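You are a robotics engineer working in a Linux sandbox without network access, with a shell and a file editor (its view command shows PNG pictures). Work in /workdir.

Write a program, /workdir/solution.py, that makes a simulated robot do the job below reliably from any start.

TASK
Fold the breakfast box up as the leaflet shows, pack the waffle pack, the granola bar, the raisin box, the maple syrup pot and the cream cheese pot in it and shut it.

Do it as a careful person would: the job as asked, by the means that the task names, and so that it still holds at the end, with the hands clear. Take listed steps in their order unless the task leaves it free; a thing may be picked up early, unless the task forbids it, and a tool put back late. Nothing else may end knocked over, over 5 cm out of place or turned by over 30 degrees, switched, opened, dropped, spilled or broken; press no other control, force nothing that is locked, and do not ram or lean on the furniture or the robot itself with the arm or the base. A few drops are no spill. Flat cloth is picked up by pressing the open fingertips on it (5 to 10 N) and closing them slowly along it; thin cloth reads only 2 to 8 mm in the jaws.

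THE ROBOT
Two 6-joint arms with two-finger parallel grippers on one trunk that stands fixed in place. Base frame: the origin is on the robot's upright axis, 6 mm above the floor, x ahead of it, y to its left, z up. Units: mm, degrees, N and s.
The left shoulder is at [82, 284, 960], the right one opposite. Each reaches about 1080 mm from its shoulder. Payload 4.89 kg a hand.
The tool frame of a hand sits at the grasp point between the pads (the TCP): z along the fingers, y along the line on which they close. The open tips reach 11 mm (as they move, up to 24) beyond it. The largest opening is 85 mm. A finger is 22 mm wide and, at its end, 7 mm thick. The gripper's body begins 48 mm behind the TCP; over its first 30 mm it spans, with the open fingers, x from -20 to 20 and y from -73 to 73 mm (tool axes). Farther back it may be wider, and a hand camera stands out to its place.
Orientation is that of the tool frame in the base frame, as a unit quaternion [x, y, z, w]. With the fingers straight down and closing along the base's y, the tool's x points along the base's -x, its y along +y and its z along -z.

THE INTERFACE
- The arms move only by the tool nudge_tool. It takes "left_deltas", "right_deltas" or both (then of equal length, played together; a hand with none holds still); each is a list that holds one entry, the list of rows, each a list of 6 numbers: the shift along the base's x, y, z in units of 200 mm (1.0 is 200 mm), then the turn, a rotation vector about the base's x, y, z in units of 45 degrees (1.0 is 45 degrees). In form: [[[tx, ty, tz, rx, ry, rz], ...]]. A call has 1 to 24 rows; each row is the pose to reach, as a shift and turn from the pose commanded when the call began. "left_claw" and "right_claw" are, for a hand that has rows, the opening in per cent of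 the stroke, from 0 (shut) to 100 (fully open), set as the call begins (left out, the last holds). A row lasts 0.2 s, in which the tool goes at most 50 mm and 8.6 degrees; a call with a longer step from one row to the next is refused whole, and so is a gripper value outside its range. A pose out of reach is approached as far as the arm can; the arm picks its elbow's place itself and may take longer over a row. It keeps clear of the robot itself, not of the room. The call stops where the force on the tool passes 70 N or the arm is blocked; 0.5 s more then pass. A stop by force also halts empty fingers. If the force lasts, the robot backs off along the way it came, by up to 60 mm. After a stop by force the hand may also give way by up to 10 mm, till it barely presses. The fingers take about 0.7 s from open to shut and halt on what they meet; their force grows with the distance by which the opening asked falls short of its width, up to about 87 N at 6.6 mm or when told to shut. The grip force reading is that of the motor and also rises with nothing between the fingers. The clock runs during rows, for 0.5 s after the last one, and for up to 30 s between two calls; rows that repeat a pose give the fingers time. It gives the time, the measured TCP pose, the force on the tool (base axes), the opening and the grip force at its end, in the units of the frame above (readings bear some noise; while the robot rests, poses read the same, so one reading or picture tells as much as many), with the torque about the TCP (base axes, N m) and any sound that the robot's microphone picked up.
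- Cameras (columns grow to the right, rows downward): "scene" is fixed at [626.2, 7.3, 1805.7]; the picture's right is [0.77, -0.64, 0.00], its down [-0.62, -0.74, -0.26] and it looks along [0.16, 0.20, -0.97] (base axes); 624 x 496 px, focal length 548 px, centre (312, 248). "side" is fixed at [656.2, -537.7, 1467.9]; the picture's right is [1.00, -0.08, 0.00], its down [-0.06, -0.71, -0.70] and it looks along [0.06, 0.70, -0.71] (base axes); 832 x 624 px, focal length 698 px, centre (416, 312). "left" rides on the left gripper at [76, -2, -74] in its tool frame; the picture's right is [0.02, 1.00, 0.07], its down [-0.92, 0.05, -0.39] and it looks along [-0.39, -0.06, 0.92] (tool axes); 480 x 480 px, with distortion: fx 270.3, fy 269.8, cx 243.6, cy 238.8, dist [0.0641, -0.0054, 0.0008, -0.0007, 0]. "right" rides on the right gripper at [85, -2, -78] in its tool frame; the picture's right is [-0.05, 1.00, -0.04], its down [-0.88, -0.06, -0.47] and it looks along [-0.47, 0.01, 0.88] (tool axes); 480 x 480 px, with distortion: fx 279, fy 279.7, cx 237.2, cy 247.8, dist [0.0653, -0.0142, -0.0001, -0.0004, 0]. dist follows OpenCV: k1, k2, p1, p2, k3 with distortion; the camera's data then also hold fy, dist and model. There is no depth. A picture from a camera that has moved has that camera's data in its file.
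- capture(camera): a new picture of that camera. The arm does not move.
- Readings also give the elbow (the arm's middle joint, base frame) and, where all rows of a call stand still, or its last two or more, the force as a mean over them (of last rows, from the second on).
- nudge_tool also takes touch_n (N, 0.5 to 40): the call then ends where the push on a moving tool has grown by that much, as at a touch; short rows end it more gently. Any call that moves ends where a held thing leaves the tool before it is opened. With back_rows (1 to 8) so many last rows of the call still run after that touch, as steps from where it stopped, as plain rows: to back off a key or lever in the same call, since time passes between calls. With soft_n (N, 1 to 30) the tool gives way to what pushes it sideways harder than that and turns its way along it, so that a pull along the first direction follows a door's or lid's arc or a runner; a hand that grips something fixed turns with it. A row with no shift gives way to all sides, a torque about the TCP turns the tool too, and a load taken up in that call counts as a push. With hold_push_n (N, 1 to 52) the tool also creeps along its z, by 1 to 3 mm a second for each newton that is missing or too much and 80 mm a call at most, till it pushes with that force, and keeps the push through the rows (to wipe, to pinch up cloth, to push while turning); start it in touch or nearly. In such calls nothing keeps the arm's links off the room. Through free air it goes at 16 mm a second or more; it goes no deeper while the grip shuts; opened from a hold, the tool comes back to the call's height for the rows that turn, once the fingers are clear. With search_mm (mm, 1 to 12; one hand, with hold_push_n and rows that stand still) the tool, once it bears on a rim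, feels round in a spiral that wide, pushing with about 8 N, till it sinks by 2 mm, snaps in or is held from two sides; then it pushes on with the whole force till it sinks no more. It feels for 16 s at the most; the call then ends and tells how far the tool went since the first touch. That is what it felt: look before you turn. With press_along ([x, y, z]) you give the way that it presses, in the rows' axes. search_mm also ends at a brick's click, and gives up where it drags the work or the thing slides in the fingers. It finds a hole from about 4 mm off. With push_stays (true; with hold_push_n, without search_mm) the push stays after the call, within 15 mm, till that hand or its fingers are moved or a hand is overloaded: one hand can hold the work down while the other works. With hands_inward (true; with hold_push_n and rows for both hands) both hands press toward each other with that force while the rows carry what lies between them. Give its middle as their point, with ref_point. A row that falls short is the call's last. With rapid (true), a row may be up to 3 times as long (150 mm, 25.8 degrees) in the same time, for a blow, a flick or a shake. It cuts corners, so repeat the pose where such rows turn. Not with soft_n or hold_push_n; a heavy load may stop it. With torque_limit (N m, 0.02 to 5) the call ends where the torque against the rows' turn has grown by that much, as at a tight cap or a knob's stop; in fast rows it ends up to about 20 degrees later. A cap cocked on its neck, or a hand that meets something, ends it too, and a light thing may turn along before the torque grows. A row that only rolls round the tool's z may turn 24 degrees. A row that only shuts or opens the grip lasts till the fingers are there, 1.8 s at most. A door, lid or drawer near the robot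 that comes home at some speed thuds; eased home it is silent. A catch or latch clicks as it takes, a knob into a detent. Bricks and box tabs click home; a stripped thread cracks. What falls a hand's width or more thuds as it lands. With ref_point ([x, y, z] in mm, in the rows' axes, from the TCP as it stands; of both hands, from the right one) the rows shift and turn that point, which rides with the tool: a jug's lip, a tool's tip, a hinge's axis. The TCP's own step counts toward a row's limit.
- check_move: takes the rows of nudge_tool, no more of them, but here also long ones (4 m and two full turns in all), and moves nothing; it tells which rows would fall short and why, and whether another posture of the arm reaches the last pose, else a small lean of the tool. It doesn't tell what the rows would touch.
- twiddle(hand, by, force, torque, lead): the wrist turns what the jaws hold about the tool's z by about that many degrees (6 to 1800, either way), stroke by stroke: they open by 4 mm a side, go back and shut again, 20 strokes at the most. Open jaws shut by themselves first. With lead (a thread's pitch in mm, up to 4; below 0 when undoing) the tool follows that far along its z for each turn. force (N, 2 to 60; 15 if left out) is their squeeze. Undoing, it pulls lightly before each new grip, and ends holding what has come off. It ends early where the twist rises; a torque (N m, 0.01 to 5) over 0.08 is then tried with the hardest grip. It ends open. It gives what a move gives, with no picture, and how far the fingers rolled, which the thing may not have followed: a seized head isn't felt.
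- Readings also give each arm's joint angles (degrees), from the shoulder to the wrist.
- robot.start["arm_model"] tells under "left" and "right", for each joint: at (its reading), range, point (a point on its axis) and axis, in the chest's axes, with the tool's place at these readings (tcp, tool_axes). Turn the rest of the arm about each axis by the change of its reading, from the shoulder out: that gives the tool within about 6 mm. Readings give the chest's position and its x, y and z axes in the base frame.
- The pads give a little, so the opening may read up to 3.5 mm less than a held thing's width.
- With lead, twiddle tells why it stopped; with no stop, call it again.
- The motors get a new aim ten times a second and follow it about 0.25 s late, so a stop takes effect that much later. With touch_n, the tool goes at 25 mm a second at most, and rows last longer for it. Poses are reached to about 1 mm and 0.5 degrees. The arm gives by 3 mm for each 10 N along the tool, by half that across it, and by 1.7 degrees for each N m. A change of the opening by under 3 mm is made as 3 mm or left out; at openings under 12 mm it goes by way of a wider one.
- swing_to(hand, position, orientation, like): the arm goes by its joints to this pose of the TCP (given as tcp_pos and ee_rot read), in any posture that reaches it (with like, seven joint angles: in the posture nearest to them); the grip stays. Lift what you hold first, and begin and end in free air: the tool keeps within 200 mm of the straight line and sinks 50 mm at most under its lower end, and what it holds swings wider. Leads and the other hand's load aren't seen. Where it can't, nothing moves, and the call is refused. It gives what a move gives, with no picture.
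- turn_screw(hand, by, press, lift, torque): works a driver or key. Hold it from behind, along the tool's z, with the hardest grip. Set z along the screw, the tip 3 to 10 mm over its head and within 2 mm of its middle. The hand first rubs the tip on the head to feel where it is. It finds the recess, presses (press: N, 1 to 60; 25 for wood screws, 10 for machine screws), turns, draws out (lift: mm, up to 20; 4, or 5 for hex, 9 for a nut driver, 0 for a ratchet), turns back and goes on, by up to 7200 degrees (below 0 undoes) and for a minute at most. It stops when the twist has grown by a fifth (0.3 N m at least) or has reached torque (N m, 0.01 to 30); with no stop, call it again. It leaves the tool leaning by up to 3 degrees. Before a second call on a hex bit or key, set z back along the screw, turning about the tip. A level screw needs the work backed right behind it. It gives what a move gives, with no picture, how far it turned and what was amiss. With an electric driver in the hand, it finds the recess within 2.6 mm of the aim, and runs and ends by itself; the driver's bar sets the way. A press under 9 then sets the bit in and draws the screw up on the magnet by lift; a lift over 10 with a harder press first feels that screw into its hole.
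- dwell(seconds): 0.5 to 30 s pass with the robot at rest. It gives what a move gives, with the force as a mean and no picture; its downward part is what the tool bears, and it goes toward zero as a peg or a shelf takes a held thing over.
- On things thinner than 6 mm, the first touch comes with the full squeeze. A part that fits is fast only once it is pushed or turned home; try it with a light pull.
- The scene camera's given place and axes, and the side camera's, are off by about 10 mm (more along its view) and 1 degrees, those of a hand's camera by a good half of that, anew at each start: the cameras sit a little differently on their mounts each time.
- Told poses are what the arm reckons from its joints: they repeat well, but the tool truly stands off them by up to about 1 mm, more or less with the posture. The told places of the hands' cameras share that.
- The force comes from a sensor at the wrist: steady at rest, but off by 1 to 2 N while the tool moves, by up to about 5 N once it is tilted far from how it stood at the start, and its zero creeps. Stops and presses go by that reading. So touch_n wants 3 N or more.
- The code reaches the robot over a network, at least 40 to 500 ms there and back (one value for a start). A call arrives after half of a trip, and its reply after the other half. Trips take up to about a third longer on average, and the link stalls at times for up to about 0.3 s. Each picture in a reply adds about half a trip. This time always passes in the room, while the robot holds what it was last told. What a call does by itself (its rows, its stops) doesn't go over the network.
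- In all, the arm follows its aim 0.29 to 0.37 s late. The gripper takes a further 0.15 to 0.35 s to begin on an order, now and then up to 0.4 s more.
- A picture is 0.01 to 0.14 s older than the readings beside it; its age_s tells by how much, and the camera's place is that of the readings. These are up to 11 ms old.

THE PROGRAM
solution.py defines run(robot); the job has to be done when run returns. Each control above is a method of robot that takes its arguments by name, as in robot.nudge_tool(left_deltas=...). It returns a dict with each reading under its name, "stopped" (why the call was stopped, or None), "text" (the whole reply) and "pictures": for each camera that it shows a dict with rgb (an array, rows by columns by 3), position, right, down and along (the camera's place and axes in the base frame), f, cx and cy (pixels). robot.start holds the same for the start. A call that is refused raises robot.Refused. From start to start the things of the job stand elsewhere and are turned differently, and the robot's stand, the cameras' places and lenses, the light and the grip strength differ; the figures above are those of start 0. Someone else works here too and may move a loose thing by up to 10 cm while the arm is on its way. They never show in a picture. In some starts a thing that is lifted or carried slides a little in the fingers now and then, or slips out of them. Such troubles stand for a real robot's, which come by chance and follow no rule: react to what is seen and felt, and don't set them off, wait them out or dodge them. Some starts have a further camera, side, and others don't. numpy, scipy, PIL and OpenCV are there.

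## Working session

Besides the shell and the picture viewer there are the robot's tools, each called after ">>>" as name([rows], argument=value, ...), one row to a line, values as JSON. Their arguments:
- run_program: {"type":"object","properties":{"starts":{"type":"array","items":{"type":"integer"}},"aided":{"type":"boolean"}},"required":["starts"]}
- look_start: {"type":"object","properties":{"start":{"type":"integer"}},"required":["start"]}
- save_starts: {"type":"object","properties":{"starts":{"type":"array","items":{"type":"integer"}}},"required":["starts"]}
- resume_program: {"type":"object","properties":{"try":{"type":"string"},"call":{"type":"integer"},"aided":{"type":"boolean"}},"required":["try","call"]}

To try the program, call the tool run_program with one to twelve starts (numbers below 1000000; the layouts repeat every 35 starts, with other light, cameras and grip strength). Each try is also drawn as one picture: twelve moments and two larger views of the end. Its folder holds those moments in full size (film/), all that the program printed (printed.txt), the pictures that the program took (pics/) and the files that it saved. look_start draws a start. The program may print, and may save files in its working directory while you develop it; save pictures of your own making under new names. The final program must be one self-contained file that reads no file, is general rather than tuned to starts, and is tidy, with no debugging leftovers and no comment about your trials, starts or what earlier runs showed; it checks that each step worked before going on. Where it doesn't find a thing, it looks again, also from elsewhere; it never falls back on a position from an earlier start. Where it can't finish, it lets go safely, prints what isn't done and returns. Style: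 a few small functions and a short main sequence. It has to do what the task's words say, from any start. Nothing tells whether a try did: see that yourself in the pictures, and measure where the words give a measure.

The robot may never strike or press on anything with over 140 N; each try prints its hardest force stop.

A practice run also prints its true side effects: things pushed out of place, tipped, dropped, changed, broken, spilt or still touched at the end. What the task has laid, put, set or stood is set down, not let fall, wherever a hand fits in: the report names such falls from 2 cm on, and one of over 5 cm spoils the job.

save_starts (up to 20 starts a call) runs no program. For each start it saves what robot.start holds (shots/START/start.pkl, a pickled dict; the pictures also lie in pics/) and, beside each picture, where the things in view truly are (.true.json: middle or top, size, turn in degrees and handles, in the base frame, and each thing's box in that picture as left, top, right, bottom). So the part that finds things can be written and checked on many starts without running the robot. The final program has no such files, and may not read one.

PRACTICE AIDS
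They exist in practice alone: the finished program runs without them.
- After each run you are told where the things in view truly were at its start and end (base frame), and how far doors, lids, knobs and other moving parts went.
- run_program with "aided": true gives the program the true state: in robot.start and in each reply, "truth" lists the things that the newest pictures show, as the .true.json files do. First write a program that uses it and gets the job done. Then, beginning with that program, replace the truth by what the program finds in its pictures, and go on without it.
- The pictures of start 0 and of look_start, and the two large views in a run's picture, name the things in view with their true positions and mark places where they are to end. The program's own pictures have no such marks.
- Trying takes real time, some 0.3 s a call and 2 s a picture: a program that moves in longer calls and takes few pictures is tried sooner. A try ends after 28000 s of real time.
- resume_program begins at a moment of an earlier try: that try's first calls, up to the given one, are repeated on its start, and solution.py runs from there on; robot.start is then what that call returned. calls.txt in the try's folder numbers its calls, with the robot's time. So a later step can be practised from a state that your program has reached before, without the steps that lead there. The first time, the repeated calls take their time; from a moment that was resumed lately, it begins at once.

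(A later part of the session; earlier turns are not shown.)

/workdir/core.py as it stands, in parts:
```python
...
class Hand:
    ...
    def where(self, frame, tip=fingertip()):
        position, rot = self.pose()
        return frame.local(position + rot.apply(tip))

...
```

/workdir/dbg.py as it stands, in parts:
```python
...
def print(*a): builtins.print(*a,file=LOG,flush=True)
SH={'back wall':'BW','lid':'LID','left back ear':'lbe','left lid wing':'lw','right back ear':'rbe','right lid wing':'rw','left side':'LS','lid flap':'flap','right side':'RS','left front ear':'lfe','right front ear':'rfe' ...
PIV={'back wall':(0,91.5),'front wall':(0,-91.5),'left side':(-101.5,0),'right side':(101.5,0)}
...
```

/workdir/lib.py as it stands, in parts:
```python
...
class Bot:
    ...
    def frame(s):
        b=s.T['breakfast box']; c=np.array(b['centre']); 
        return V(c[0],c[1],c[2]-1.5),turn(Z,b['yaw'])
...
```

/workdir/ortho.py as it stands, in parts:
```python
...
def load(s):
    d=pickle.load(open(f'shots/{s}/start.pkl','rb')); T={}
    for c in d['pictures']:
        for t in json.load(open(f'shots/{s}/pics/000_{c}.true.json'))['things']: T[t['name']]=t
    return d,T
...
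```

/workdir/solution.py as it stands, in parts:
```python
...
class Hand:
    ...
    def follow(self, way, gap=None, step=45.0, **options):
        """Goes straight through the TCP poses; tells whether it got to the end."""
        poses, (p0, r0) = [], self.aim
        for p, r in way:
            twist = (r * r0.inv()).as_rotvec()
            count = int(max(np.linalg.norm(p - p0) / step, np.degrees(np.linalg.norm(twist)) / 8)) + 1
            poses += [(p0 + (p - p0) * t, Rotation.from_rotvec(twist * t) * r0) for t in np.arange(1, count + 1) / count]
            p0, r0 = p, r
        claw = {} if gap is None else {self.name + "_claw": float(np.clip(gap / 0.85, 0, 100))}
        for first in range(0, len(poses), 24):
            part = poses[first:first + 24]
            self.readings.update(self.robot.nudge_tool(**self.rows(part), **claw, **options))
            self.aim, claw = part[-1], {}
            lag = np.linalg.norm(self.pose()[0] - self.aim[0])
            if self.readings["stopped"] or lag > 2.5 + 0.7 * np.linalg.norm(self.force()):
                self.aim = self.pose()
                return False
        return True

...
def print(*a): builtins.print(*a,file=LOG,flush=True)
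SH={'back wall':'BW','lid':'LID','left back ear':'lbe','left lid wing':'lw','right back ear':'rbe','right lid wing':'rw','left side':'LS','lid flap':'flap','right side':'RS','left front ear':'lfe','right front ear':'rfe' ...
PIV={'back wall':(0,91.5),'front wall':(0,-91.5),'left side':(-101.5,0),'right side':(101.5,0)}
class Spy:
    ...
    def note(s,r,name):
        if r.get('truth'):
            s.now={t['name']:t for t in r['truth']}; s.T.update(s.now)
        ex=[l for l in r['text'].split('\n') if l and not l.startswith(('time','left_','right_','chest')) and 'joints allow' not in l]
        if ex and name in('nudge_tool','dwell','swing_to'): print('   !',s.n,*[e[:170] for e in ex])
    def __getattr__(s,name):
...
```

View /workdir/v/a.png

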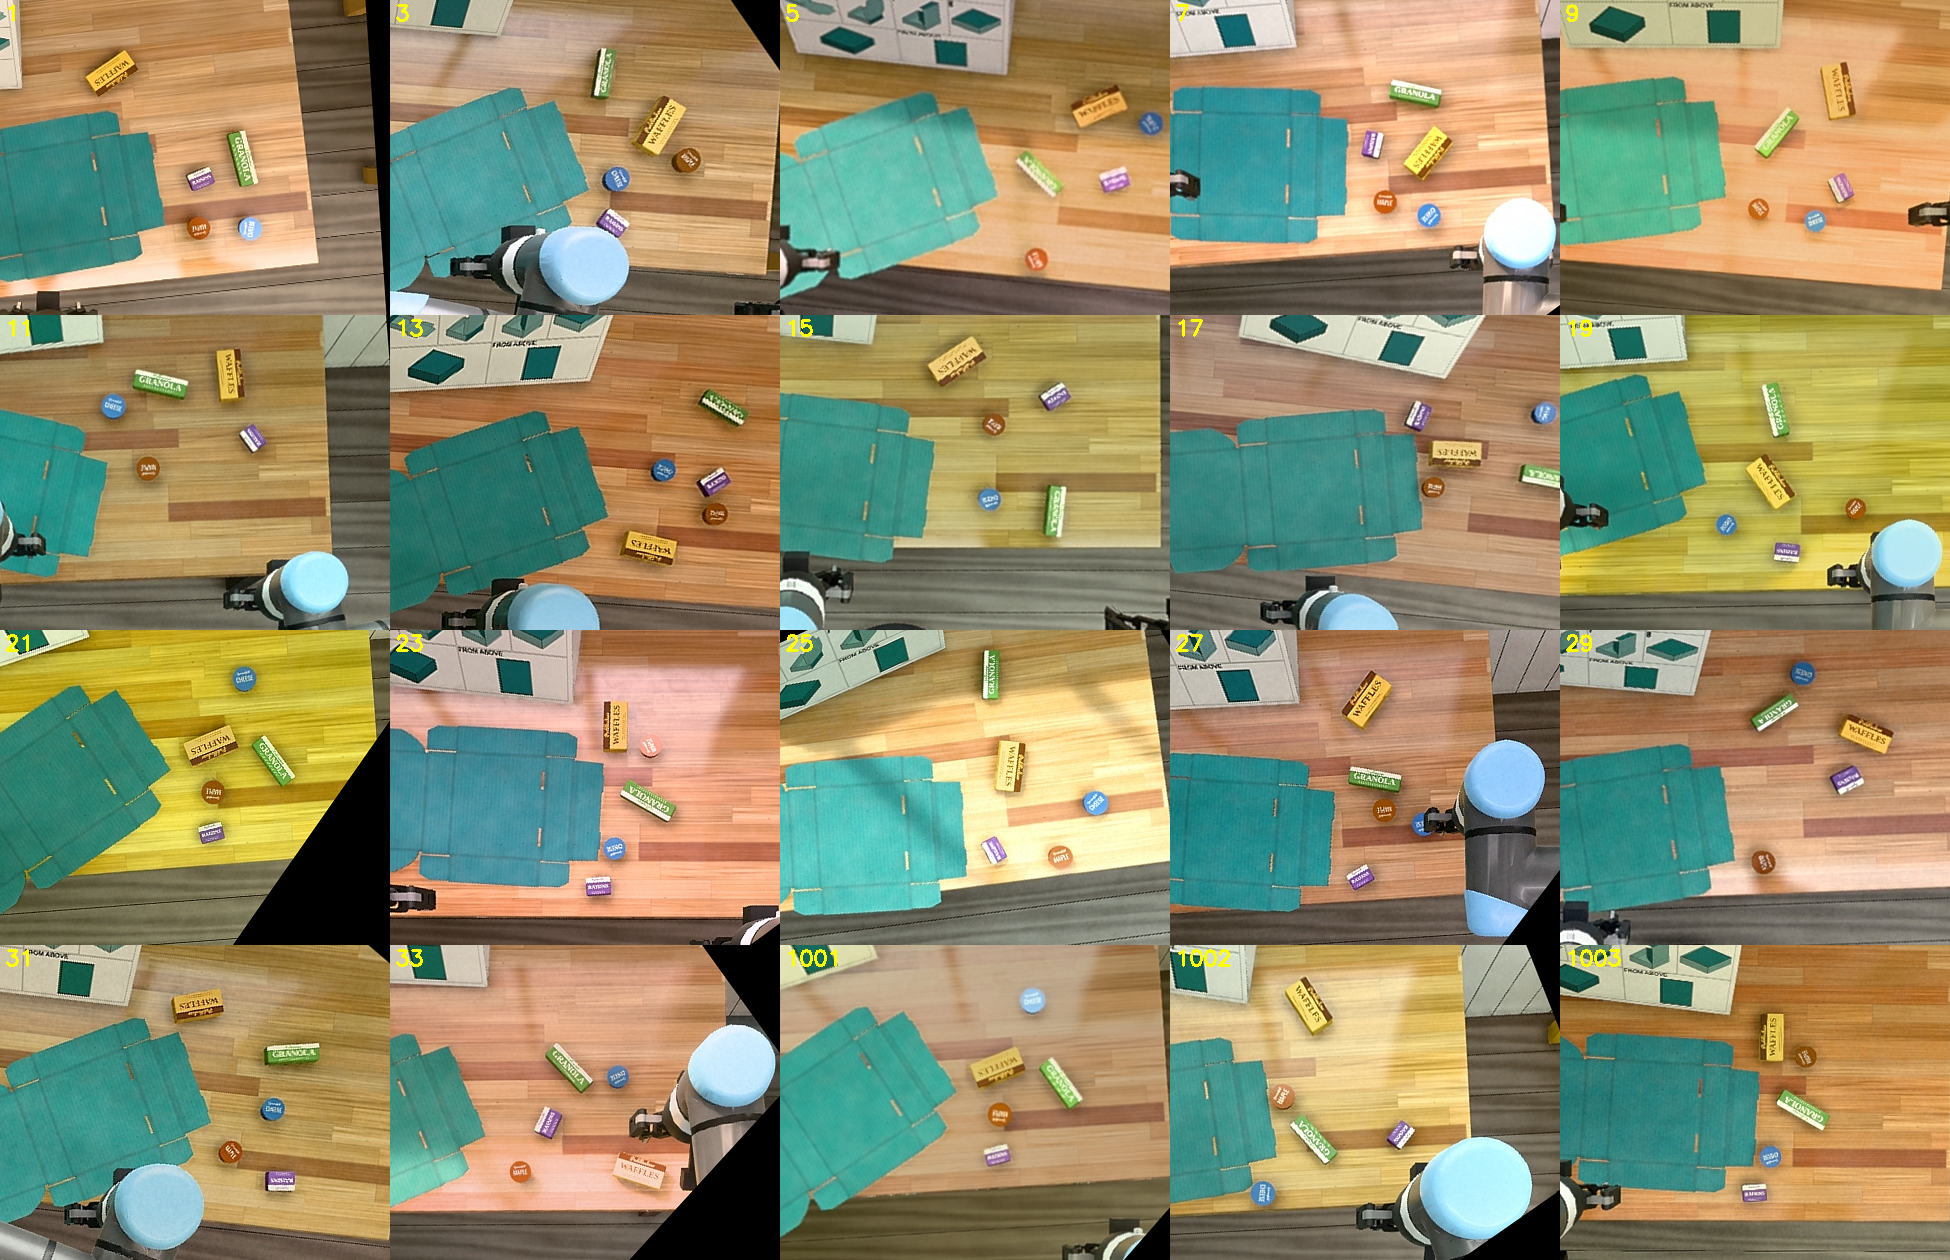

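View /workdir/v/b.png

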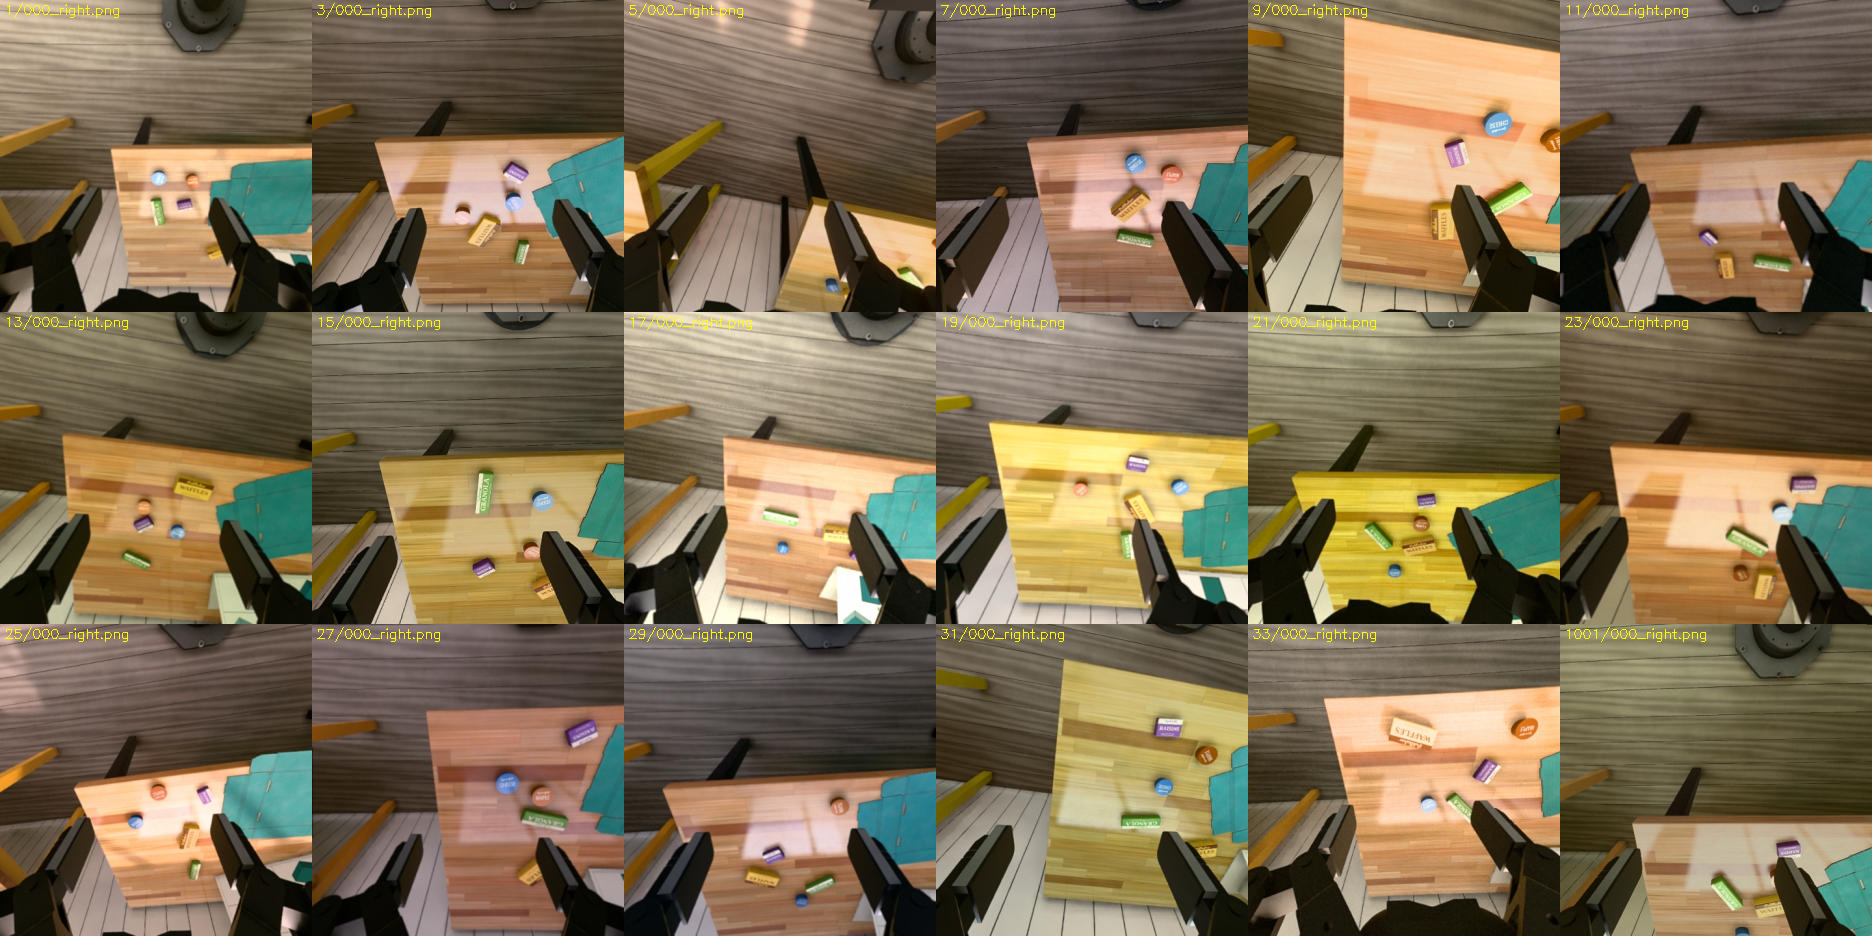

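```bash
cd /workdir && mkdir -p src && cat > src/a_geometry.py <<'EOF'
import cv2
import numpy as np
from scipy.ndimage import map_coordinates
from scipy.optimize import least_squares, minimize
from scipy.spatial.transform import Rotation

X, Y, Z = np.eye(3)
DOWN = Rotation.from_quat([0, 1, 0, 0])     # fingers down, closing along y, camera toward -x


class Failed(Exception):
    """A step that could not be done."""


# ---------------------------------------------------------------- geometry

def vec(*values):
    return np.array(values, float)


def turn(axis, degrees):
    return Rotation.from_rotvec(np.radians(degrees) * axis)


def polar(radius, degrees):
    return turn(Z, degrees).apply(radius * X)


def bearing(way):
    return np.degrees(np.arctan2(way[1], way[0]))


def attitude(camera, toward=0.0, lean=0.0):
    """Fingers down, the camera at one bearing and the wrist leaning toward another."""
    return turn(polar(1, toward + 90), lean) * turn(Z, camera - 180) * DOWN


def fingertip(gap=0.0, finger=0):
    """Tool point between the tips, or at the inner edge of the +y or -y finger's tip."""
    return vec(0, finger * gap / 2, np.sqrt(57.15 ** 2 - (gap / 2 - 5.7) ** 2) - 32.85)


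def arc(radius, angle, behind=1.8):
    """Point behind a panel that is raised by an angle, in its crease's frame (x leads out along the flat panel)."""
    return 1.5 * Z + turn(Y, -angle).apply((radius, 0, -behind))


class Frame:
    """A place and a heading on the table."""

    def __init__(self, origin, yaw=0.0):
        self.put(origin, yaw)

    def put(self, origin, yaw):
        self.origin, self.yaw, self.rot = vec(*origin), yaw, turn(Z, yaw)

    def world(self, points):
        return self.origin + np.asarray(points) @ self.rot.as_matrix().T

    def local(self, points):
        return (points - self.origin) @ self.rot.as_matrix()

    def child(self, x, y, yaw=0.0, z=0.0):
        return Frame(self.world((x, y, z)), self.yaw + yaw)


EOF
cat > src/b_box.py <<'EOF'
# ---------------------------------------------------------------- the box

def cut_blank():
    """Each panel's parent, crease (x, y, outward bearing) and outline on the flat blank; y leads to the lid."""
    def band(parent, y0, y1, half0, half1):
        return parent, (0, y0, 90 * np.sign(y0)), [(-half0, y0), (half0, y0), (half1, y1), (-half1, y1)]

    panels = {"base": band(None, -91.5, 91.5, 101.5, 101.5),
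              "front wall": band("base", -91.5, -144.6, 101.5, 101.5),
              "wall top": band("front wall", -144.6, -151.4, 101.5, 101.5),
              "inner wall": band("wall top", -151.4, -201.4, 98.5, 95.5),
              "back wall": band("base", 91.5, 144.6, 101.5, 101.5),
              "lid": band("back wall", 144.6, 317.8, 97, 97),
              "flap": band("lid", 317.8, 362.2, 91.5, 80)}
    side = [(101.5, -88.2), (154.5, -88.2), (154.5, 88.2), (101.5, 88.2)]
    ear = [(104.3, 88.2), (152.8, 88.2), (152.8, 129), (143, 149.5), (104.3, 149.5)]
    wing = [(97, 149), (106, 152), (114, 158), (124, 168), (133, 182), (142.5, 200), (142.5, 292), (97, 310)]
    for s, name in ((-1, "left"), (1, "right")):
        panels[f"{name} side"] = "base", (101.5 * s, 0, 90 - 90 * s), side * vec(s, 1)
        panels[f"{name} wing"] = "lid", (97 * s, 255, 90 - 90 * s), wing * vec(s, 1)
        for e, end in ((-1, "front"), (1, "back")):
            panels[f"{name} {end} ear"] = f"{name} side", (101.5 * s, 88.2 * e, 90 * e), ear * vec(s, e)
    return panels


PANELS = cut_blank()


def dotted(outline, spacing=5.0):
    corners = np.array(outline, float)
    return np.vstack([np.linspace(a, b, int(np.linalg.norm(b - a) / spacing) + 1, endpoint=False)
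                      for a, b in zip(corners, np.roll(corners, -1, 0))])


class Box(Frame):
    """Where the box lies, how far each crease is folded, and which panels are too loose to measure from."""

    def __init__(self, origin, yaw):
        super().__init__(origin, yaw)
        self.angles, self.loose = dict.fromkeys(PANELS, 0.0), set()

    def crease(self, name):
        return self.child(*PANELS[name][1])

    def faces(self, view):
        """The outline of that face of each panel which is turned to the camera."""
        placed, faces = {None: (Rotation.identity(), 0.0)}, {}
        for name, (parent, (x, y, outward), outline) in PANELS.items():
            rot, shift = placed[parent]
            pivot, bend = vec(x, y, 1.5), turn(polar(1, outward - 90), self.angles[name])
            placed[name] = rot, shift = rot * bend, shift + rot.apply(pivot - bend.apply(pivot))
            points, normal = rot.apply(np.insert(dotted(outline), 2, 1.5, axis=1)) + shift, rot.apply(Z)
            faces[name] = points + 1.5 * normal * np.sign((self.local(view.eye) - points[0]) @ normal)
        return faces

    def shape(self, view):
        """The pixels that the box should cover."""
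        mask = np.zeros(view.card.shape, np.uint8)
        for face in self.faces(view).values():
            cv2.fillPoly(mask, [view.project(self.world(face)).round().astype(np.int32)], 1)
        return cv2.morphologyEx(mask, cv2.MORPH_CLOSE, disc(5))

    def rim(self, view):
        """Points of the firm panels that should lie on the box's silhouette."""
        points = np.vstack([face for name, face in self.faces(view).items() if name not in self.loose])
        return points[view.sample(cv2.erode(self.shape(view), disc(2)), self.world(points), 0) == 0]


EOF
cat > src/c_vision.py <<'EOF'
# ---------------------------------------------------------------- seeing

def disc(radius):
    return cv2.getStructuringElement(cv2.MORPH_ELLIPSE, (2 * radius + 1, 2 * radius + 1))


class View:
    """A picture at twice its size, with the teal card picked out; mount corrects the camera's told place."""

    def __init__(self, picture, mount=np.zeros(6)):
        self.camera, self.mount, self.eye = picture, mount, vec(*picture["position"])
        self.rgb = cv2.resize(np.asarray(picture["rgb"], np.float32), None, fx=2, fy=2)
        red, green, blue = cv2.split(cv2.GaussianBlur(self.rgb, (0, 0), 1.2))
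        teal = (green + blue) / 2 - red
        rough = ((np.minimum(green, 1.2 * blue) - red > 0.2 * green + 4) & (blue < 1.35 * green)).astype(np.uint8)
        halfway = teal > (cv2.dilate(teal, disc(5)) + cv2.erode(teal, disc(5))) / 2
        card = np.where(cv2.morphologyEx(rough, cv2.MORPH_GRADIENT, disc(3)), halfway, rough)
        self.card = cv2.morphologyEx(cv2.morphologyEx(card, cv2.MORPH_OPEN, disc(2)), cv2.MORPH_CLOSE, disc(5))
        self.bare = (self.card == 0) & (red > 60)
        self.distance = (cv2.distanceTransform(1 - self.card, cv2.DIST_L2, 5)
                         - cv2.distanceTransform(self.card, cv2.DIST_L2, 5))

    def project(self, points):
        c = self.camera
        axes = Rotation.from_rotvec(self.mount[3:], degrees=True).as_matrix() @ [c["right"], c["down"], c["along"]]
        x, y, depth = np.moveaxis((points - self.eye) @ axes.T + self.mount[:3], -1, 0)
        x, y = (np.clip(v / np.maximum(depth, 1), -1.2, 1.2) for v in (x, y))
        k1, k2, p1, p2, k3 = c.get("dist", np.zeros(5))
        r = x * x + y * y
        k = 1 + r * (k1 + r * (k2 + r * k3)) + 2 * (p1 * y + p2 * x)
        return 2 * np.stack([(x * k + p2 * r) * c["f"] + c["cx"],
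                             (y * k + p1 * r) * c.get("fy", c["f"]) + c["cy"]], -1) + 0.5

    def sample(self, image, points, outside):
        u, v = np.moveaxis(self.project(points), -1, 0)
        return map_coordinates(image, [v, u], order=1, cval=outside)

    def colours(self, grid):
        return cv2.remap(self.rgb, self.project(grid).astype(np.float32), None, cv2.INTER_LINEAR)


def grid(xs, ys, z=0.0):
    return np.stack(np.broadcast_arrays(xs[None, :], ys[:, None], z), -1)


def misfit(view, points):
    return np.minimum(abs(view.sample(view.distance, points, 99)), 20).mean(-1)


def search(box, view, span, swing):
    """Tries places and headings round the box's own, and moves it to the best."""
    rim, steps = box.rim(view)[::3], np.arange(-span, span + 1, 10.0)
    shifts, best = grid(steps, steps).reshape(-1, 1, 3), []
    for yaw in box.yaw + np.arange(-swing, swing + 1, 4.0):
        costs = misfit(view, Frame(box.origin, yaw).world(rim) + shifts)
        best.append((costs.min(), yaw, box.origin + shifts[costs.argmin(), 0]))
    _, yaw, origin = min(best, key=lambda entry: entry[0])
    box.put(origin, yaw)


def fit(box, views, mounts=(), height=False):
    """Lays the box's rim on the card's edge, adjusting the mounts too; gives the share of the rim that agrees."""
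    spread = np.tile([5, 5, 5, 0.6, 0.6, 0.6], len(mounts))

    def errors(values):
        box.put((*values[:2], values[2] if height else box.origin[2]), values[3])
        for mount, value in zip(mounts, values[4:].reshape(-1, 6)):
            mount[:] = value
        return np.concatenate([view.sample(view.distance, box.world(rim), 99) for view, rim in zip(views, rims)]
                              + [values[4:] / spread] * 8)

    for scale in (8, 3, 1.5):
        rims = [box.rim(view) for view in views]
        rims = [rim[abs(view.sample(view.distance, box.world(rim), 99)) < 5 * scale] for view, rim in zip(views, rims)]
        if sum(map(len, rims)) < 20:
            return 0.0
        start = np.concatenate([box.origin, [box.yaw], *mounts])
        found = least_squares(lambda d: errors(start + d - 1), np.ones(len(start)), diff_step=0.02,
                              loss="cauchy", f_scale=scale, max_nfev=25)
        left = errors(start + found.x - 1)[:sum(map(len, rims))]
    return np.sum(abs(left) < 4) / sum(len(box.rim(view)) for view in views)


EOF
cat > t4.py <<'EOF'
import time,os
exec(''.join(open('src/'+f).read() for f in ('a_geometry.py','b_box.py','c_vision.py')))
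from ortho import load
np.set_printoptions(precision=1,suppress=True,linewidth=200)
out=[]
for s in sorted(map(int,os.listdir('shots'))):
    d,T=load(s); t=time.time(); v=View(d['pictures']['scene']); b=Box((790,170,740),16)
    search(b,v,260,60); q=fit(b,[v]); t=time.time()-t
    B=T['breakfast box']; e=b.origin-B['centre']
    out.append(f"{s}:{e[0]:.0f},{e[1]:.0f},{b.yaw-B['yaw']:.0f} q{q:.2f}")
print(' | '.join(out),t)
EOF
python3 t4.py
```

```text
0:-6,-21,0 q0.81 | 1:-14,-22,-0 q0.94 | 2:-12,-21,1 q0.46 | 3:16,-7,-0 q0.76 | 4:18,-18,-0 q0.92 | 5:-15,-9,-1 q0.90 | 6:-9,-9,-1 q0.98 | 7:18,-31,-0 q0.79 | 8:3,0,-0 q0.71 | 9:14,8,1 q0.90 | 10:7,-7,1 q0.94 | 11:5,16,-0 q0.89 | 12:-8,19,-1 q0.81 | 13:-14,-13,-1 q0.95 | 14:3,25,-0 q0.89 | 15:-3,-6,-0 q0.93 | 16:8,-11,0 q0.83 | 17:-18,-14,1 q0.95 | 18:-14,15,-1 q0.99 | 19:-2,-1,-0 q0.80 | 20:-0,15,1 q0.73 | 21:0,-1,0 q0.63 | 22:-21,12,0 q0.61 | 23:-10,-5,0 q0.71 | 24:-33,-1,1 q0.54 | 25:1,-27,2 q0.95 | 26:13,1,-0 q0.53 | 27:-14,8,1 q0.92 | 28:4,2,1 q0.97 | 29:-2,-16,-0 q0.96 | 30:-14,-5,-1 q0.61 | 31:23,11,-1 q0.88 | 32:5,4,-0 q0.99 | 33:7,-4,-1 q0.81 | 34:-2,5,-0 q0.71 | 35:-20,6,-1 q0.82 | 37:-1,14,0 q0.74 | 49:5,5,-0 q0.82 | 68:-4,-11,0 q0.71 | 70:-3,5,1 q0.71 | 72:17,21,0 q0.45 | 84:-6,23,-0 q0.91 | 103:6,-5,-1 q0.87 | 107:-24,-5,-0 q0.96 | 1001:-12,-12,-1 q0.76 | 1002:-1,-7,-0 q0.77 | 1003:7,20,0 q0.89 | 1004:33,-1,-0 q0.64 | 1005:-8,-11,-0 q0.97 | 1006:-3,-17,0 q0.95 | 1007:-38,-8,-0 q0.45 | 1008:8,-8,0 q0.80 | 1009:6,16,0 q0.86 | 1010:-2,6,0 q0.32 | 1011:15,-17,1 q0.47 0.9850718975067139
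```

```bash
cd /workdir && grep -h '!' runs/*/log.txt | sed 's/^ *! [0-9]* //; s/[0-9.]\+/N/g' | sort | uniq -c | sort -rn | cut -c1-220; cat runs/023_start0/log.txt | cut -c1-130 | head -40; grep -v arc runs/020_start0/log.txt | cut -c1-120 | sed -n '1,200p' | awk 'NR<=12 || NR>=20'
```

```text
     28 right hand out of reach, approached as far as the arm can: row N (row N: joint N at its end (N is at the shoulder); short by N mm and N degrees)
     25 left joints allow a turn about the tool's z of: [N, -N]
     21 right joints allow a turn about the tool's z of: [N, -N]
      3 left hand out of reach, approached as far as the arm can: row N (row N: the arm would meet the robot's body; short by N mm and N degrees)
      2 stopped in row N (right hand): the held thing left the tool; the commanded pose is now the measured one
      1 stops so far: N, the hardest at N N stopped in row N (left hand): the force on the tool passed its limit at N N (the readings are from after the stop); the commanded pose is now the measured one
      1 heard: click, click
1 s r[-24.7 -62.8 35.1] F[0.4 4.1 9.3] g0 | FW=90 IW=44 lbe=87 lfe=90 LS=90 rbe=87 RS=90 WT=98 box=(641, 246, 736, 3, 0)
2 rel r[-25.1 -66.5 99.4] F[0.3 0.4 0. ] g0 | FW=52 IW=23 lfe=88 WT=58
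3 over r[ -24.5 -127.2 75.4] F[ 1.7 0.5 -0.6] g45 | 
4 on r[ -25.2 -116.1 61.2] F[ 2.3 -0.2 0.5] g45 | rfe=87 WT=61
5 on r[ -25.1 -102.2 51.2] F[ 1.4 -0.5 1.1] g45 | FW=58 IW=28 rfe=88 WT=77
6 up r[-24.8 -71.8 43.8] F[ 0. -1.1 0.4] g45 | FW=89 IW=29 lfe=90 rfe=90 WT=81
7 dn r[-24.8 -71.6 30.5] F[0.3 0.1 2.7] g45 | FW=90 IW=32 WT=92
10 pinch r[-24.3 -74.5 22.7] F[0.4 2. 5.1] g35 | IW=44 WT=97 box=(641, 249, 736, 3, 0)
0.7 34.6
11 pinch r[-24.5 -77.2 12.3] F[0.2 2.3 4.6] g30 | IW=57 WT=98 box=(641, 248, 736, 3, 0)
1.4 30.1
12 pinch r[-24.4 -87.2 12.7] F[0.6 0.5 4.5] g9 | IW=110 lbe=86 rbe=86 WT=70 box=(641, 248, 737, 3, 1)
86.6 9.1
13 w r[-24.4 -87.3 12.7] F[2. 0.7 4.8] g9 | box=(641, 247, 736, 3, 0)
86.3 9.1
14 open r[-24.6 -87.2 12.7] F[0.3 0.3 0.1] g41 | IW=102 WT=76
15 free r[-25.3 -88.1 73.8] F[ 0.9 0.4 -0.4] g41 | 
   ! 17 heard: click, click
17 top r[-25.1 -86.5 57. ] F[-0.4 0.2 3.8] g0 | IW=99 WT=80
18 top r[-25.1 -86.1 56.6] F[-2.3 0.2 13.6] g0 | IW=98 WT=82
19 top r[-25.3 -85. 55.6] F[-4.1 -0.2 22.2] g0 | IW=91 WT=88
20 top r[-25.3 -84.8 55.1] F[-7.2 -2.6 33.5] g0 | IW=85 WT=94
21 top r[-25.2 -84.8 55.1] F[-6.7 -2.4 34. ] g0 | 
22 free r[-25. -86.8 92.2] F[0.7 0.5 0.1] g0 | 
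5 hold l[ 50. -14.9 3.2] F[-2.1 -0.4 37.4] g0 | box=(710, 246, 736, 6, 0)
7 down r[60. 0.1 -0.8] F[-0.8 -0. 0.3] g85 | 
11 push r[52.5 -0.1 -1.6] F[11.5 2.5 2.6] g86 | box=(710, 247, 736, 6, 0)
18 off r[62.9 -0.2 30. ] F[-0.3 0.1 -0.2] g85 | LS=13
21 dwell r[-36.2 -0.3 23.1] F[7.2 0.5 9.7] g86 | lfe=-37 LS=149
23 dwell r[-36.9 -0.4 21.6] F[5.8 0.3 8.5] g86 | lfe=-46 LS=151
25 dwell r[-37.4 -0.4 21.9] F[ 4.8 -0.4 7.6] g86 | lfe=-47
27 dwell r[-37.5 -0.5 22.3] F[ 3.5 -0.4 6.4] g86 | 
28 rel r[19.7 -0.4 79.1] F[-0.6 -0.3 -0.2] g85 | lfe=-24 LS=90
33 grip r[-101.1 -49.8 24.7] F[ 0.2 -0.2 0.6] g3 | lbe=-24 box=(711, 247, 736, 6, 0)
34 drag r[-101.1 -49.7 24.7] F[ 0.7 -0.7 0.4] g3 | box=(641, 246, 736, 3, 0)
36 free r[-101.3 -49.6 110.4] F[ 0.9 -0.4 -0.4] g40 | box=(640, 246, 736, 3, 0)
63 dwell l[-35.7 -0.2 21.2] F[6.5 1.2 7.3] g86 | rbe=-41 rfe=-41 box=(639, 246, 736, 4, 0)
64 rel l[19.4 -0.1 79.2] F[-0.1 -0.1 -0.3] g85 | rbe=-20 rfe=-20 RS=89
67 grip l[101.3 121.3 35.5] F[2.1 1.9 0. ] g3 | rbe=0 RS=90 box=(639, 246, 736, 3, 0)
69 ear l[83.3 60.3 35.7] F[-0.1 0.8 -0.4] g3 | rbe=147
73 ear rel l[68.4 88.7 80. ] F[-0.1 0.2 -0.9] g25 | rbe=87 box=(640, 246, 736, 3, 0)
76 grip l[-101.4 120.8 36. ] F[ 0.5 -2.7 -0.1] g3 | lbe=0
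78 ear l[-83.9 60.7 36.4] F[ 1.4 1.7 -0.2] g3 | lbe=147
82 ear rel l[-68.9 89.4 80.1] F[ 0.4 -0.5 -0.5] g25 | lbe=87
89 hold l[-9.1 25. 3.5] F[-3.4 0. 39.6] g0 | 
92 grip r[ 101.9 -121.3 36.2] F[ 1.4 -2.4 -0.3] g3 | rfe=0
94 ear r[ 83.5 -60. 36.5] F[0.8 2.9 0.2] g3 | rfe=147
98 ear rel r[ 68.4 -89.4 79.9] F[0.6 0.8 0.5] g25 | rfe=87
101 grip r[-101.3 -121.1 35.9] F[ 0.6 -1.7 0.1] g3 | lfe=0 LS=89
103 ear r[-83. -60.2 36. ] F[0.7 1.3 0.1] g3 | lfe=147 LS=90
107 ear rel r[-68.5 -89.2 79.7] F[ 0.7 -0.1 0.4] g25 | lfe=87
114 hold l[15.5 25. 3.1] F[-4.1 -0.2 40.7] g0 | 
116 75 r[ -87.9 -121.5 87. ] F[ 1.4 -1.3 -1. ] g0 | FW=72 IW=6 lfe=88 LS=89 RS=89 WT=7 box=(641, 246, 736, 3, 0)
117 rel r[ -87. -190.5 29.5] F[0.6 0.5 0.1] g0 | FW=33 IW=1 lfe=87 WT=1
118 behind r[ -24.8 -206.1 44.3] F[1.2 0. 0.1] g0 | 
119 90 r[-24.6 -97.7 89.3] F[ 1.8 -1. -0.7] g0 | FW=89 IW=4 lfe=90 WT=5
120 roll 110 r[-24.5 -84.6 89.3] F[ 0.9 -3.6 -0.3] g0 | FW=90 IW=10 WT=13
121 roll 130 r[-24.6 -73.1 84.7] F[ 0.8 -4.9 1. ] g0 | IW=13 WT=27
122 roll 150 r[-24.5 -62.8 76.6] F[ 1.3 -3.5 3.1] g0 | WT=46
123 roll 170 r[-24.5 -56.8 65.4] F[ 0.3 -2.7 4.2] g0 | IW=12 WT=64
124 roll 190 r[-24.6 -54.7 53.9] F[ 1.1 -1.6 4.5] g0 | IW=11 WT=84
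125 roll 210 r[-24.5 -56.6 44.1] F[0.3 2. 8.4] g0 | IW=17 LS=90 RS=90 WT=97
126 roll 230 r[-24.5 -61.9 35.9] F[ 0.2 5.5 10.3] g0 | IW=41 WT=98
128 roll 240 r[-24.6 -64.3 31.9] F[0.4 5.5 8. ] g0 | IW=56 rfe=90
129 roll 250 r[-24.7 -65.5 30.8] F[-0.3 9.4 10.8] g0 | IW=60
130 roll 260 r[-24.7 -66.4 30.9] F[-0.9 15.7 15.8] g0 | FW=89 IW=61
131 roll 270 r[-24.3 -66.8 31. ] F[ 2.6 23.5 18.2] g0 | IW=62
```

```bash
cd /workdir && cat > src/e_hand.py <<'EOF'
# ---------------------------------------------------------------- moving

class Hand:
    """One arm with its gripper and camera."""

    def __init__(self, robot, name, readings):
        self.robot, self.name, self.readings = robot, name, readings
        self.side = 1 if name == "left" else -1
        self.shoulder, self.mount, self.aim, self.clicks = vec(60, 420 * self.side, 960), np.zeros(6), self.pose(), 0

    def pose(self):
        return vec(*self.readings[self.name + "_tcp_pos"]), Rotation.from_quat(self.readings[self.name + "_ee_rot"])

    def force(self):
        return vec(*self.readings[self.name + "_contact_force"])

    def gap(self):
        return self.readings[self.name + "_finger_gap"]

    def where(self, frame, tip=fingertip()):
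        position, rot = self.pose()
        return frame.local(position + rot.apply(tip))

    def posture(self, position, rot):
        """The reach that the arm has to spare at a pose, and its last joint's angle."""
        wrist = position - 242 * rot.apply(Z) - self.shoulder
        across = polar(1, bearing(wrist) + self.side * np.degrees(np.arcsin(133 / np.hypot(*wrist[:2]))) + 90)
        ahead, seen = np.cross(rot.apply(Z), across), rot.inv().apply(across)
        spare = 817 - np.linalg.norm(wrist - (wrist @ across) * across - 100 * ahead / np.linalg.norm(ahead))
        return spare, np.degrees(np.arctan2(seen[0], seen[1]))

    def reaches(self, frame, *way, tip=fingertip()):
        postures = [self.posture(*pose) for pose in poses_of(frame, way, tip)]
        return all(spare > 6 and abs(roll) < 172 for spare, roll in postures)

    def follow(self, way, gap=None, step=45.0):
        """Goes straight through TCP poses."""
        poses, (p0, r0) = [], self.aim
        for p, r in way:
            twist = (r * r0.inv()).as_rotvec()
            count = int(max(np.linalg.norm(p - p0) / step, np.degrees(np.linalg.norm(twist)) / 8)) + 1
            poses += [(p0 + (p - p0) * t, Rotation.from_rotvec(twist * t) * r0) for t in np.arange(1, count + 1) / count]
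            p0, r0 = p, r
        claw = {} if gap is None else {self.name + "_claw": float(np.clip(gap / 0.85, 0, 100))}
        for first in range(0, len(poses), 24):
            (p0, r0), part = self.aim, poses[first:first + 24]
            rows = [[*(p - p0) / 200, *(r * r0.inv()).as_rotvec(degrees=True) / 45] for p, r in part]
            self.readings.update(self.robot.nudge_tool(**{self.name + "_deltas": [rows]}, **claw))
            text, self.aim, claw = self.readings["text"], part[-1], {}
            self.clicks += text.count("click")
            if self.readings["stopped"] or "out of reach" in text:
                self.aim = self.pose()
                lags = [np.linalg.norm(p - self.aim[0]) + 100 * (r * self.aim[1].inv()).magnitude() for p, r in part]
                if "left the tool" in text:
                    return self.follow(poses[first + np.argmin(lags):], gap, step)
                if lags[-1] > 5:
                    raise Failed(f"the {self.name} hand stopped: {self.readings['stopped'] or 'out of reach'}")

    def move(self, frame, *way, tip=fingertip(), **options):
        """Takes a point of the tool through (point, attitude) pairs given in a frame."""
        self.follow(poses_of(frame, way, tip), **options)

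    def shift(self, by=0.0, **options):
        self.follow([(self.aim[0] + by, self.aim[1])], **options)

    def wait(self, seconds):
        self.readings.update(self.robot.dwell(seconds=seconds))
        self.clicks += self.readings["text"].count("click")

    def grip(self, gap):
        self.shift(gap=gap)
        self.wait(0.5)
        return self.gap()

    def press(self, way, force, free, travel):
        """Feels forward until it pushes with a force more than the free reading."""
        for _ in range(int(travel / 2.5)):
            missing = force + (self.force() - free) @ way
            if abs(missing) < max(1.0, 0.08 * force):
                return
            self.shift(np.clip(missing / 3.5, -3, 3) * way)
        raise Failed(f"the {self.name} hand felt nothing to press on")

    def rise(self, by=25.0):
        """Goes straight up, off whatever it was pressing on."""
        self.follow([(self.pose()[0] + height * Z, self.aim[1]) for height in (1, 6, by)], step=15)
        if np.linalg.norm(self.pose()[0] - self.aim[0]) > 2:
            self.aim = self.pose()

    def fly(self, frame, point, rot, tip=fingertip(), height=100.0, **options):
        """Goes up, across and down to a point, rolling the way that the wrist allows."""
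        (p0, r0), (p1, r1) = self.aim, *poses_of(frame, [(point, rot)], tip)
        over0, over1 = (vec(*p[:2], max(p[2], frame.origin[2] + height + 24)) for p in (p0, p1))
        roll = self.posture(p1, r1)[1] - self.posture(p0, r0)[1]
        tilt = (r1 * (r0 * turn(Z, roll)).inv()).as_rotvec()
        across = [(over0 + (over1 - over0) * t, Rotation.from_rotvec(tilt * t) * r0 * turn(Z, roll * t))
                  for t in np.linspace(0, 1, 5)]
        self.follow(across + [(p1, r1)], **options)

    def view(self):
        return View(self.robot.capture(camera=self.name)["pictures"][self.name], self.mount)

    def look(self, point, distance=250.0, roll=0.0, lean=0):
        """Takes a picture with the fingers pointing at a spot, leaning as far as the reach calls for."""
        home, spot = bearing(self.shoulder - point), Frame(point)
        for lean in range(lean, 46, 5):
            rot = attitude(180 + roll, home, lean)
            if self.reaches(spot, (rot.apply(-distance * Z), rot)):
                break
        self.fly(spot, rot.apply(-distance * Z), rot)
        self.wait(0.5)
        return self.view()

    def park(self, table):
        self.fly(Frame((520, 450 * self.side, table)), 270 * Z, DOWN, height=270)


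def poses_of(frame, way, tip):
    return [(frame.world(point) - (frame.rot * rot).apply(tip), frame.rot * rot) for point, rot in way]


EOF
cat > src/y_dbg.py <<'EOF'
import builtins,json
np.set_printoptions(precision=1,suppress=True,linewidth=200)
LOG=open('log.txt','w')
def print(*a): builtins.print(*a,file=LOG,flush=True)
SH={'back wall':'BW','lid':'LID','left back ear':'lbe','left lid wing':'lw','right back ear':'rbe','right lid wing':'rw','left side':'LS','lid flap':'flap','right side':'RS','left front ear':'lfe','right front ear':'rfe','front wall':'FW','wall top':'WT','inner wall':'IW'}
PIV={'back wall':(0,91.5),'front wall':(0,-91.5),'left side':(-101.5,0),'right side':(101.5,0)}
class Spy:
    def __init__(s,robot):
        global SPY
        SPY=s; s.r=robot; s.start=robot.start; s.Refused=robot.Refused; s.T={}; s.n=0; s.shown={}; s.now={}; s.note(robot.start,'start')
    def note(s,r,name):
        if r.get('truth'):
            s.now={t['name']:t for t in r['truth']}; s.T.update(s.now)
            if name in('capture','start'): open('truth.jsonl','a').write(json.dumps([s.n,s.T,list(s.now)])+'\n')
        ex=[l for l in r['text'].split('\n') if l and not l.startswith(('time','left_','right_','chest')) and 'joints allow' not in l and 'stops so far' not in l]
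        if ex and name in('nudge_tool','dwell','swing_to'): print('   !',s.n,*[e[:170] for e in ex])
    def __getattr__(s,name):
        def f(**k):
            r=getattr(s.r,name)(**k); s.n+=1; s.note(r,name); return r
        return f
def true_box(z):
    bx=SPY.T['breakfast box']; A=[(0,0)];P=[bx['centre'][:2]]
    for n,p in PIV.items():
        t=SPY.now.get('breakfast box '+n)
        if t: A.append(p);P.append(t['pivot'][:2])
    A=np.array(A,float)@[1,1j];P=np.array(P)@[1,1j]
    w=((P-P.mean())*np.conj(A-A.mean())).sum()+4000*np.exp(1j*np.radians(bx['yaw'])); w/=abs(w); c=P.mean()-w*A.mean()
    return Frame((c.real,c.imag,z),np.degrees(np.angle(w)))
def err(box):
    if 'breakfast box' not in SPY.T: return f'at{box.origin} {box.yaw:.1f}'
    t=true_box(SPY.T['breakfast box']['centre'][2]-1.5); return f'err{box.origin-t.origin} {box.yaw-t.yaw:.1f}'
def log(tag,h=None,fr=None,tip=fingertip()):
    b=SPY.T.get('breakfast box',{})
    st={SH[n[14:]]:round(t['now']) for n,t in sorted(SPY.now.items()) if 'now' in t}
    if b: st['box']=tuple(int(v) for v in (*b['centre'],b['yaw'],b['tilt']))
    st={k:v for k,v in st.items() if np.max(abs(np.array(SPY.shown.get(k,0))-v))>1}
    a=' '.join(f'{k}={v}'.replace(' ','') for k,v in st.items()); SPY.shown.update(st)
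    s=f'{h.name[0]}{h.where(fr,tip)} F{fr.rot.inv().apply(h.force()).round().astype(int)} g{h.gap():.0f}' if h else ''
    print(' '.join(f'{SPY.n} {tag} {s} | {a}'.split()).replace('[ ','['))
EOF
cat > g4.py <<'EOF'
def run(robot):
    robot=Spy(robot); rd=dict(robot.start); L,R=Hand(robot,'left',rd),Hand(robot,'right',rd)
    scene=View(rd['pictures']['scene']); box=Box((790,170,740),16); search(box,scene,260,60); fit(box,[scene])
    R.park(740)
    views=[L.look(box.world((0,80,0))+vec(dx,0,0),260,roll,lean) for dx,roll,lean in ((-50,-90,0),(0,0,25),(-50,90,0))]
    L.park(740)
    views+=[R.look(box.world((0,0,0))+vec(dx,0,0),260,roll,lean) for dx,roll,lean in ((-50,-60,0),(0,30,25),(-50,120,0))]
    q=fit(box,views,[L.mount,R.mount],True); log(f'fit {q:.2f} {err(box)} {L.mount} {R.mount}')
    for p in ((760,-250),(940,-250),(940,-20),(760,-20)): R.look(vec(*p,740),260)
    for n in ('waffle pack','granola bar','raisin box','maple syrup pot','cream cheese pot'):
        if n in SPY.T:
            try: R.look(vec(*SPY.T[n]['centre']),110,30)
            except Failed as e: print(n,e)
    R.park(740); robot.capture(camera='scene')
EOF
cat src/[a-e]*.py src/y_dbg.py g4.py > solution.py
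```

```text
(no output)
```

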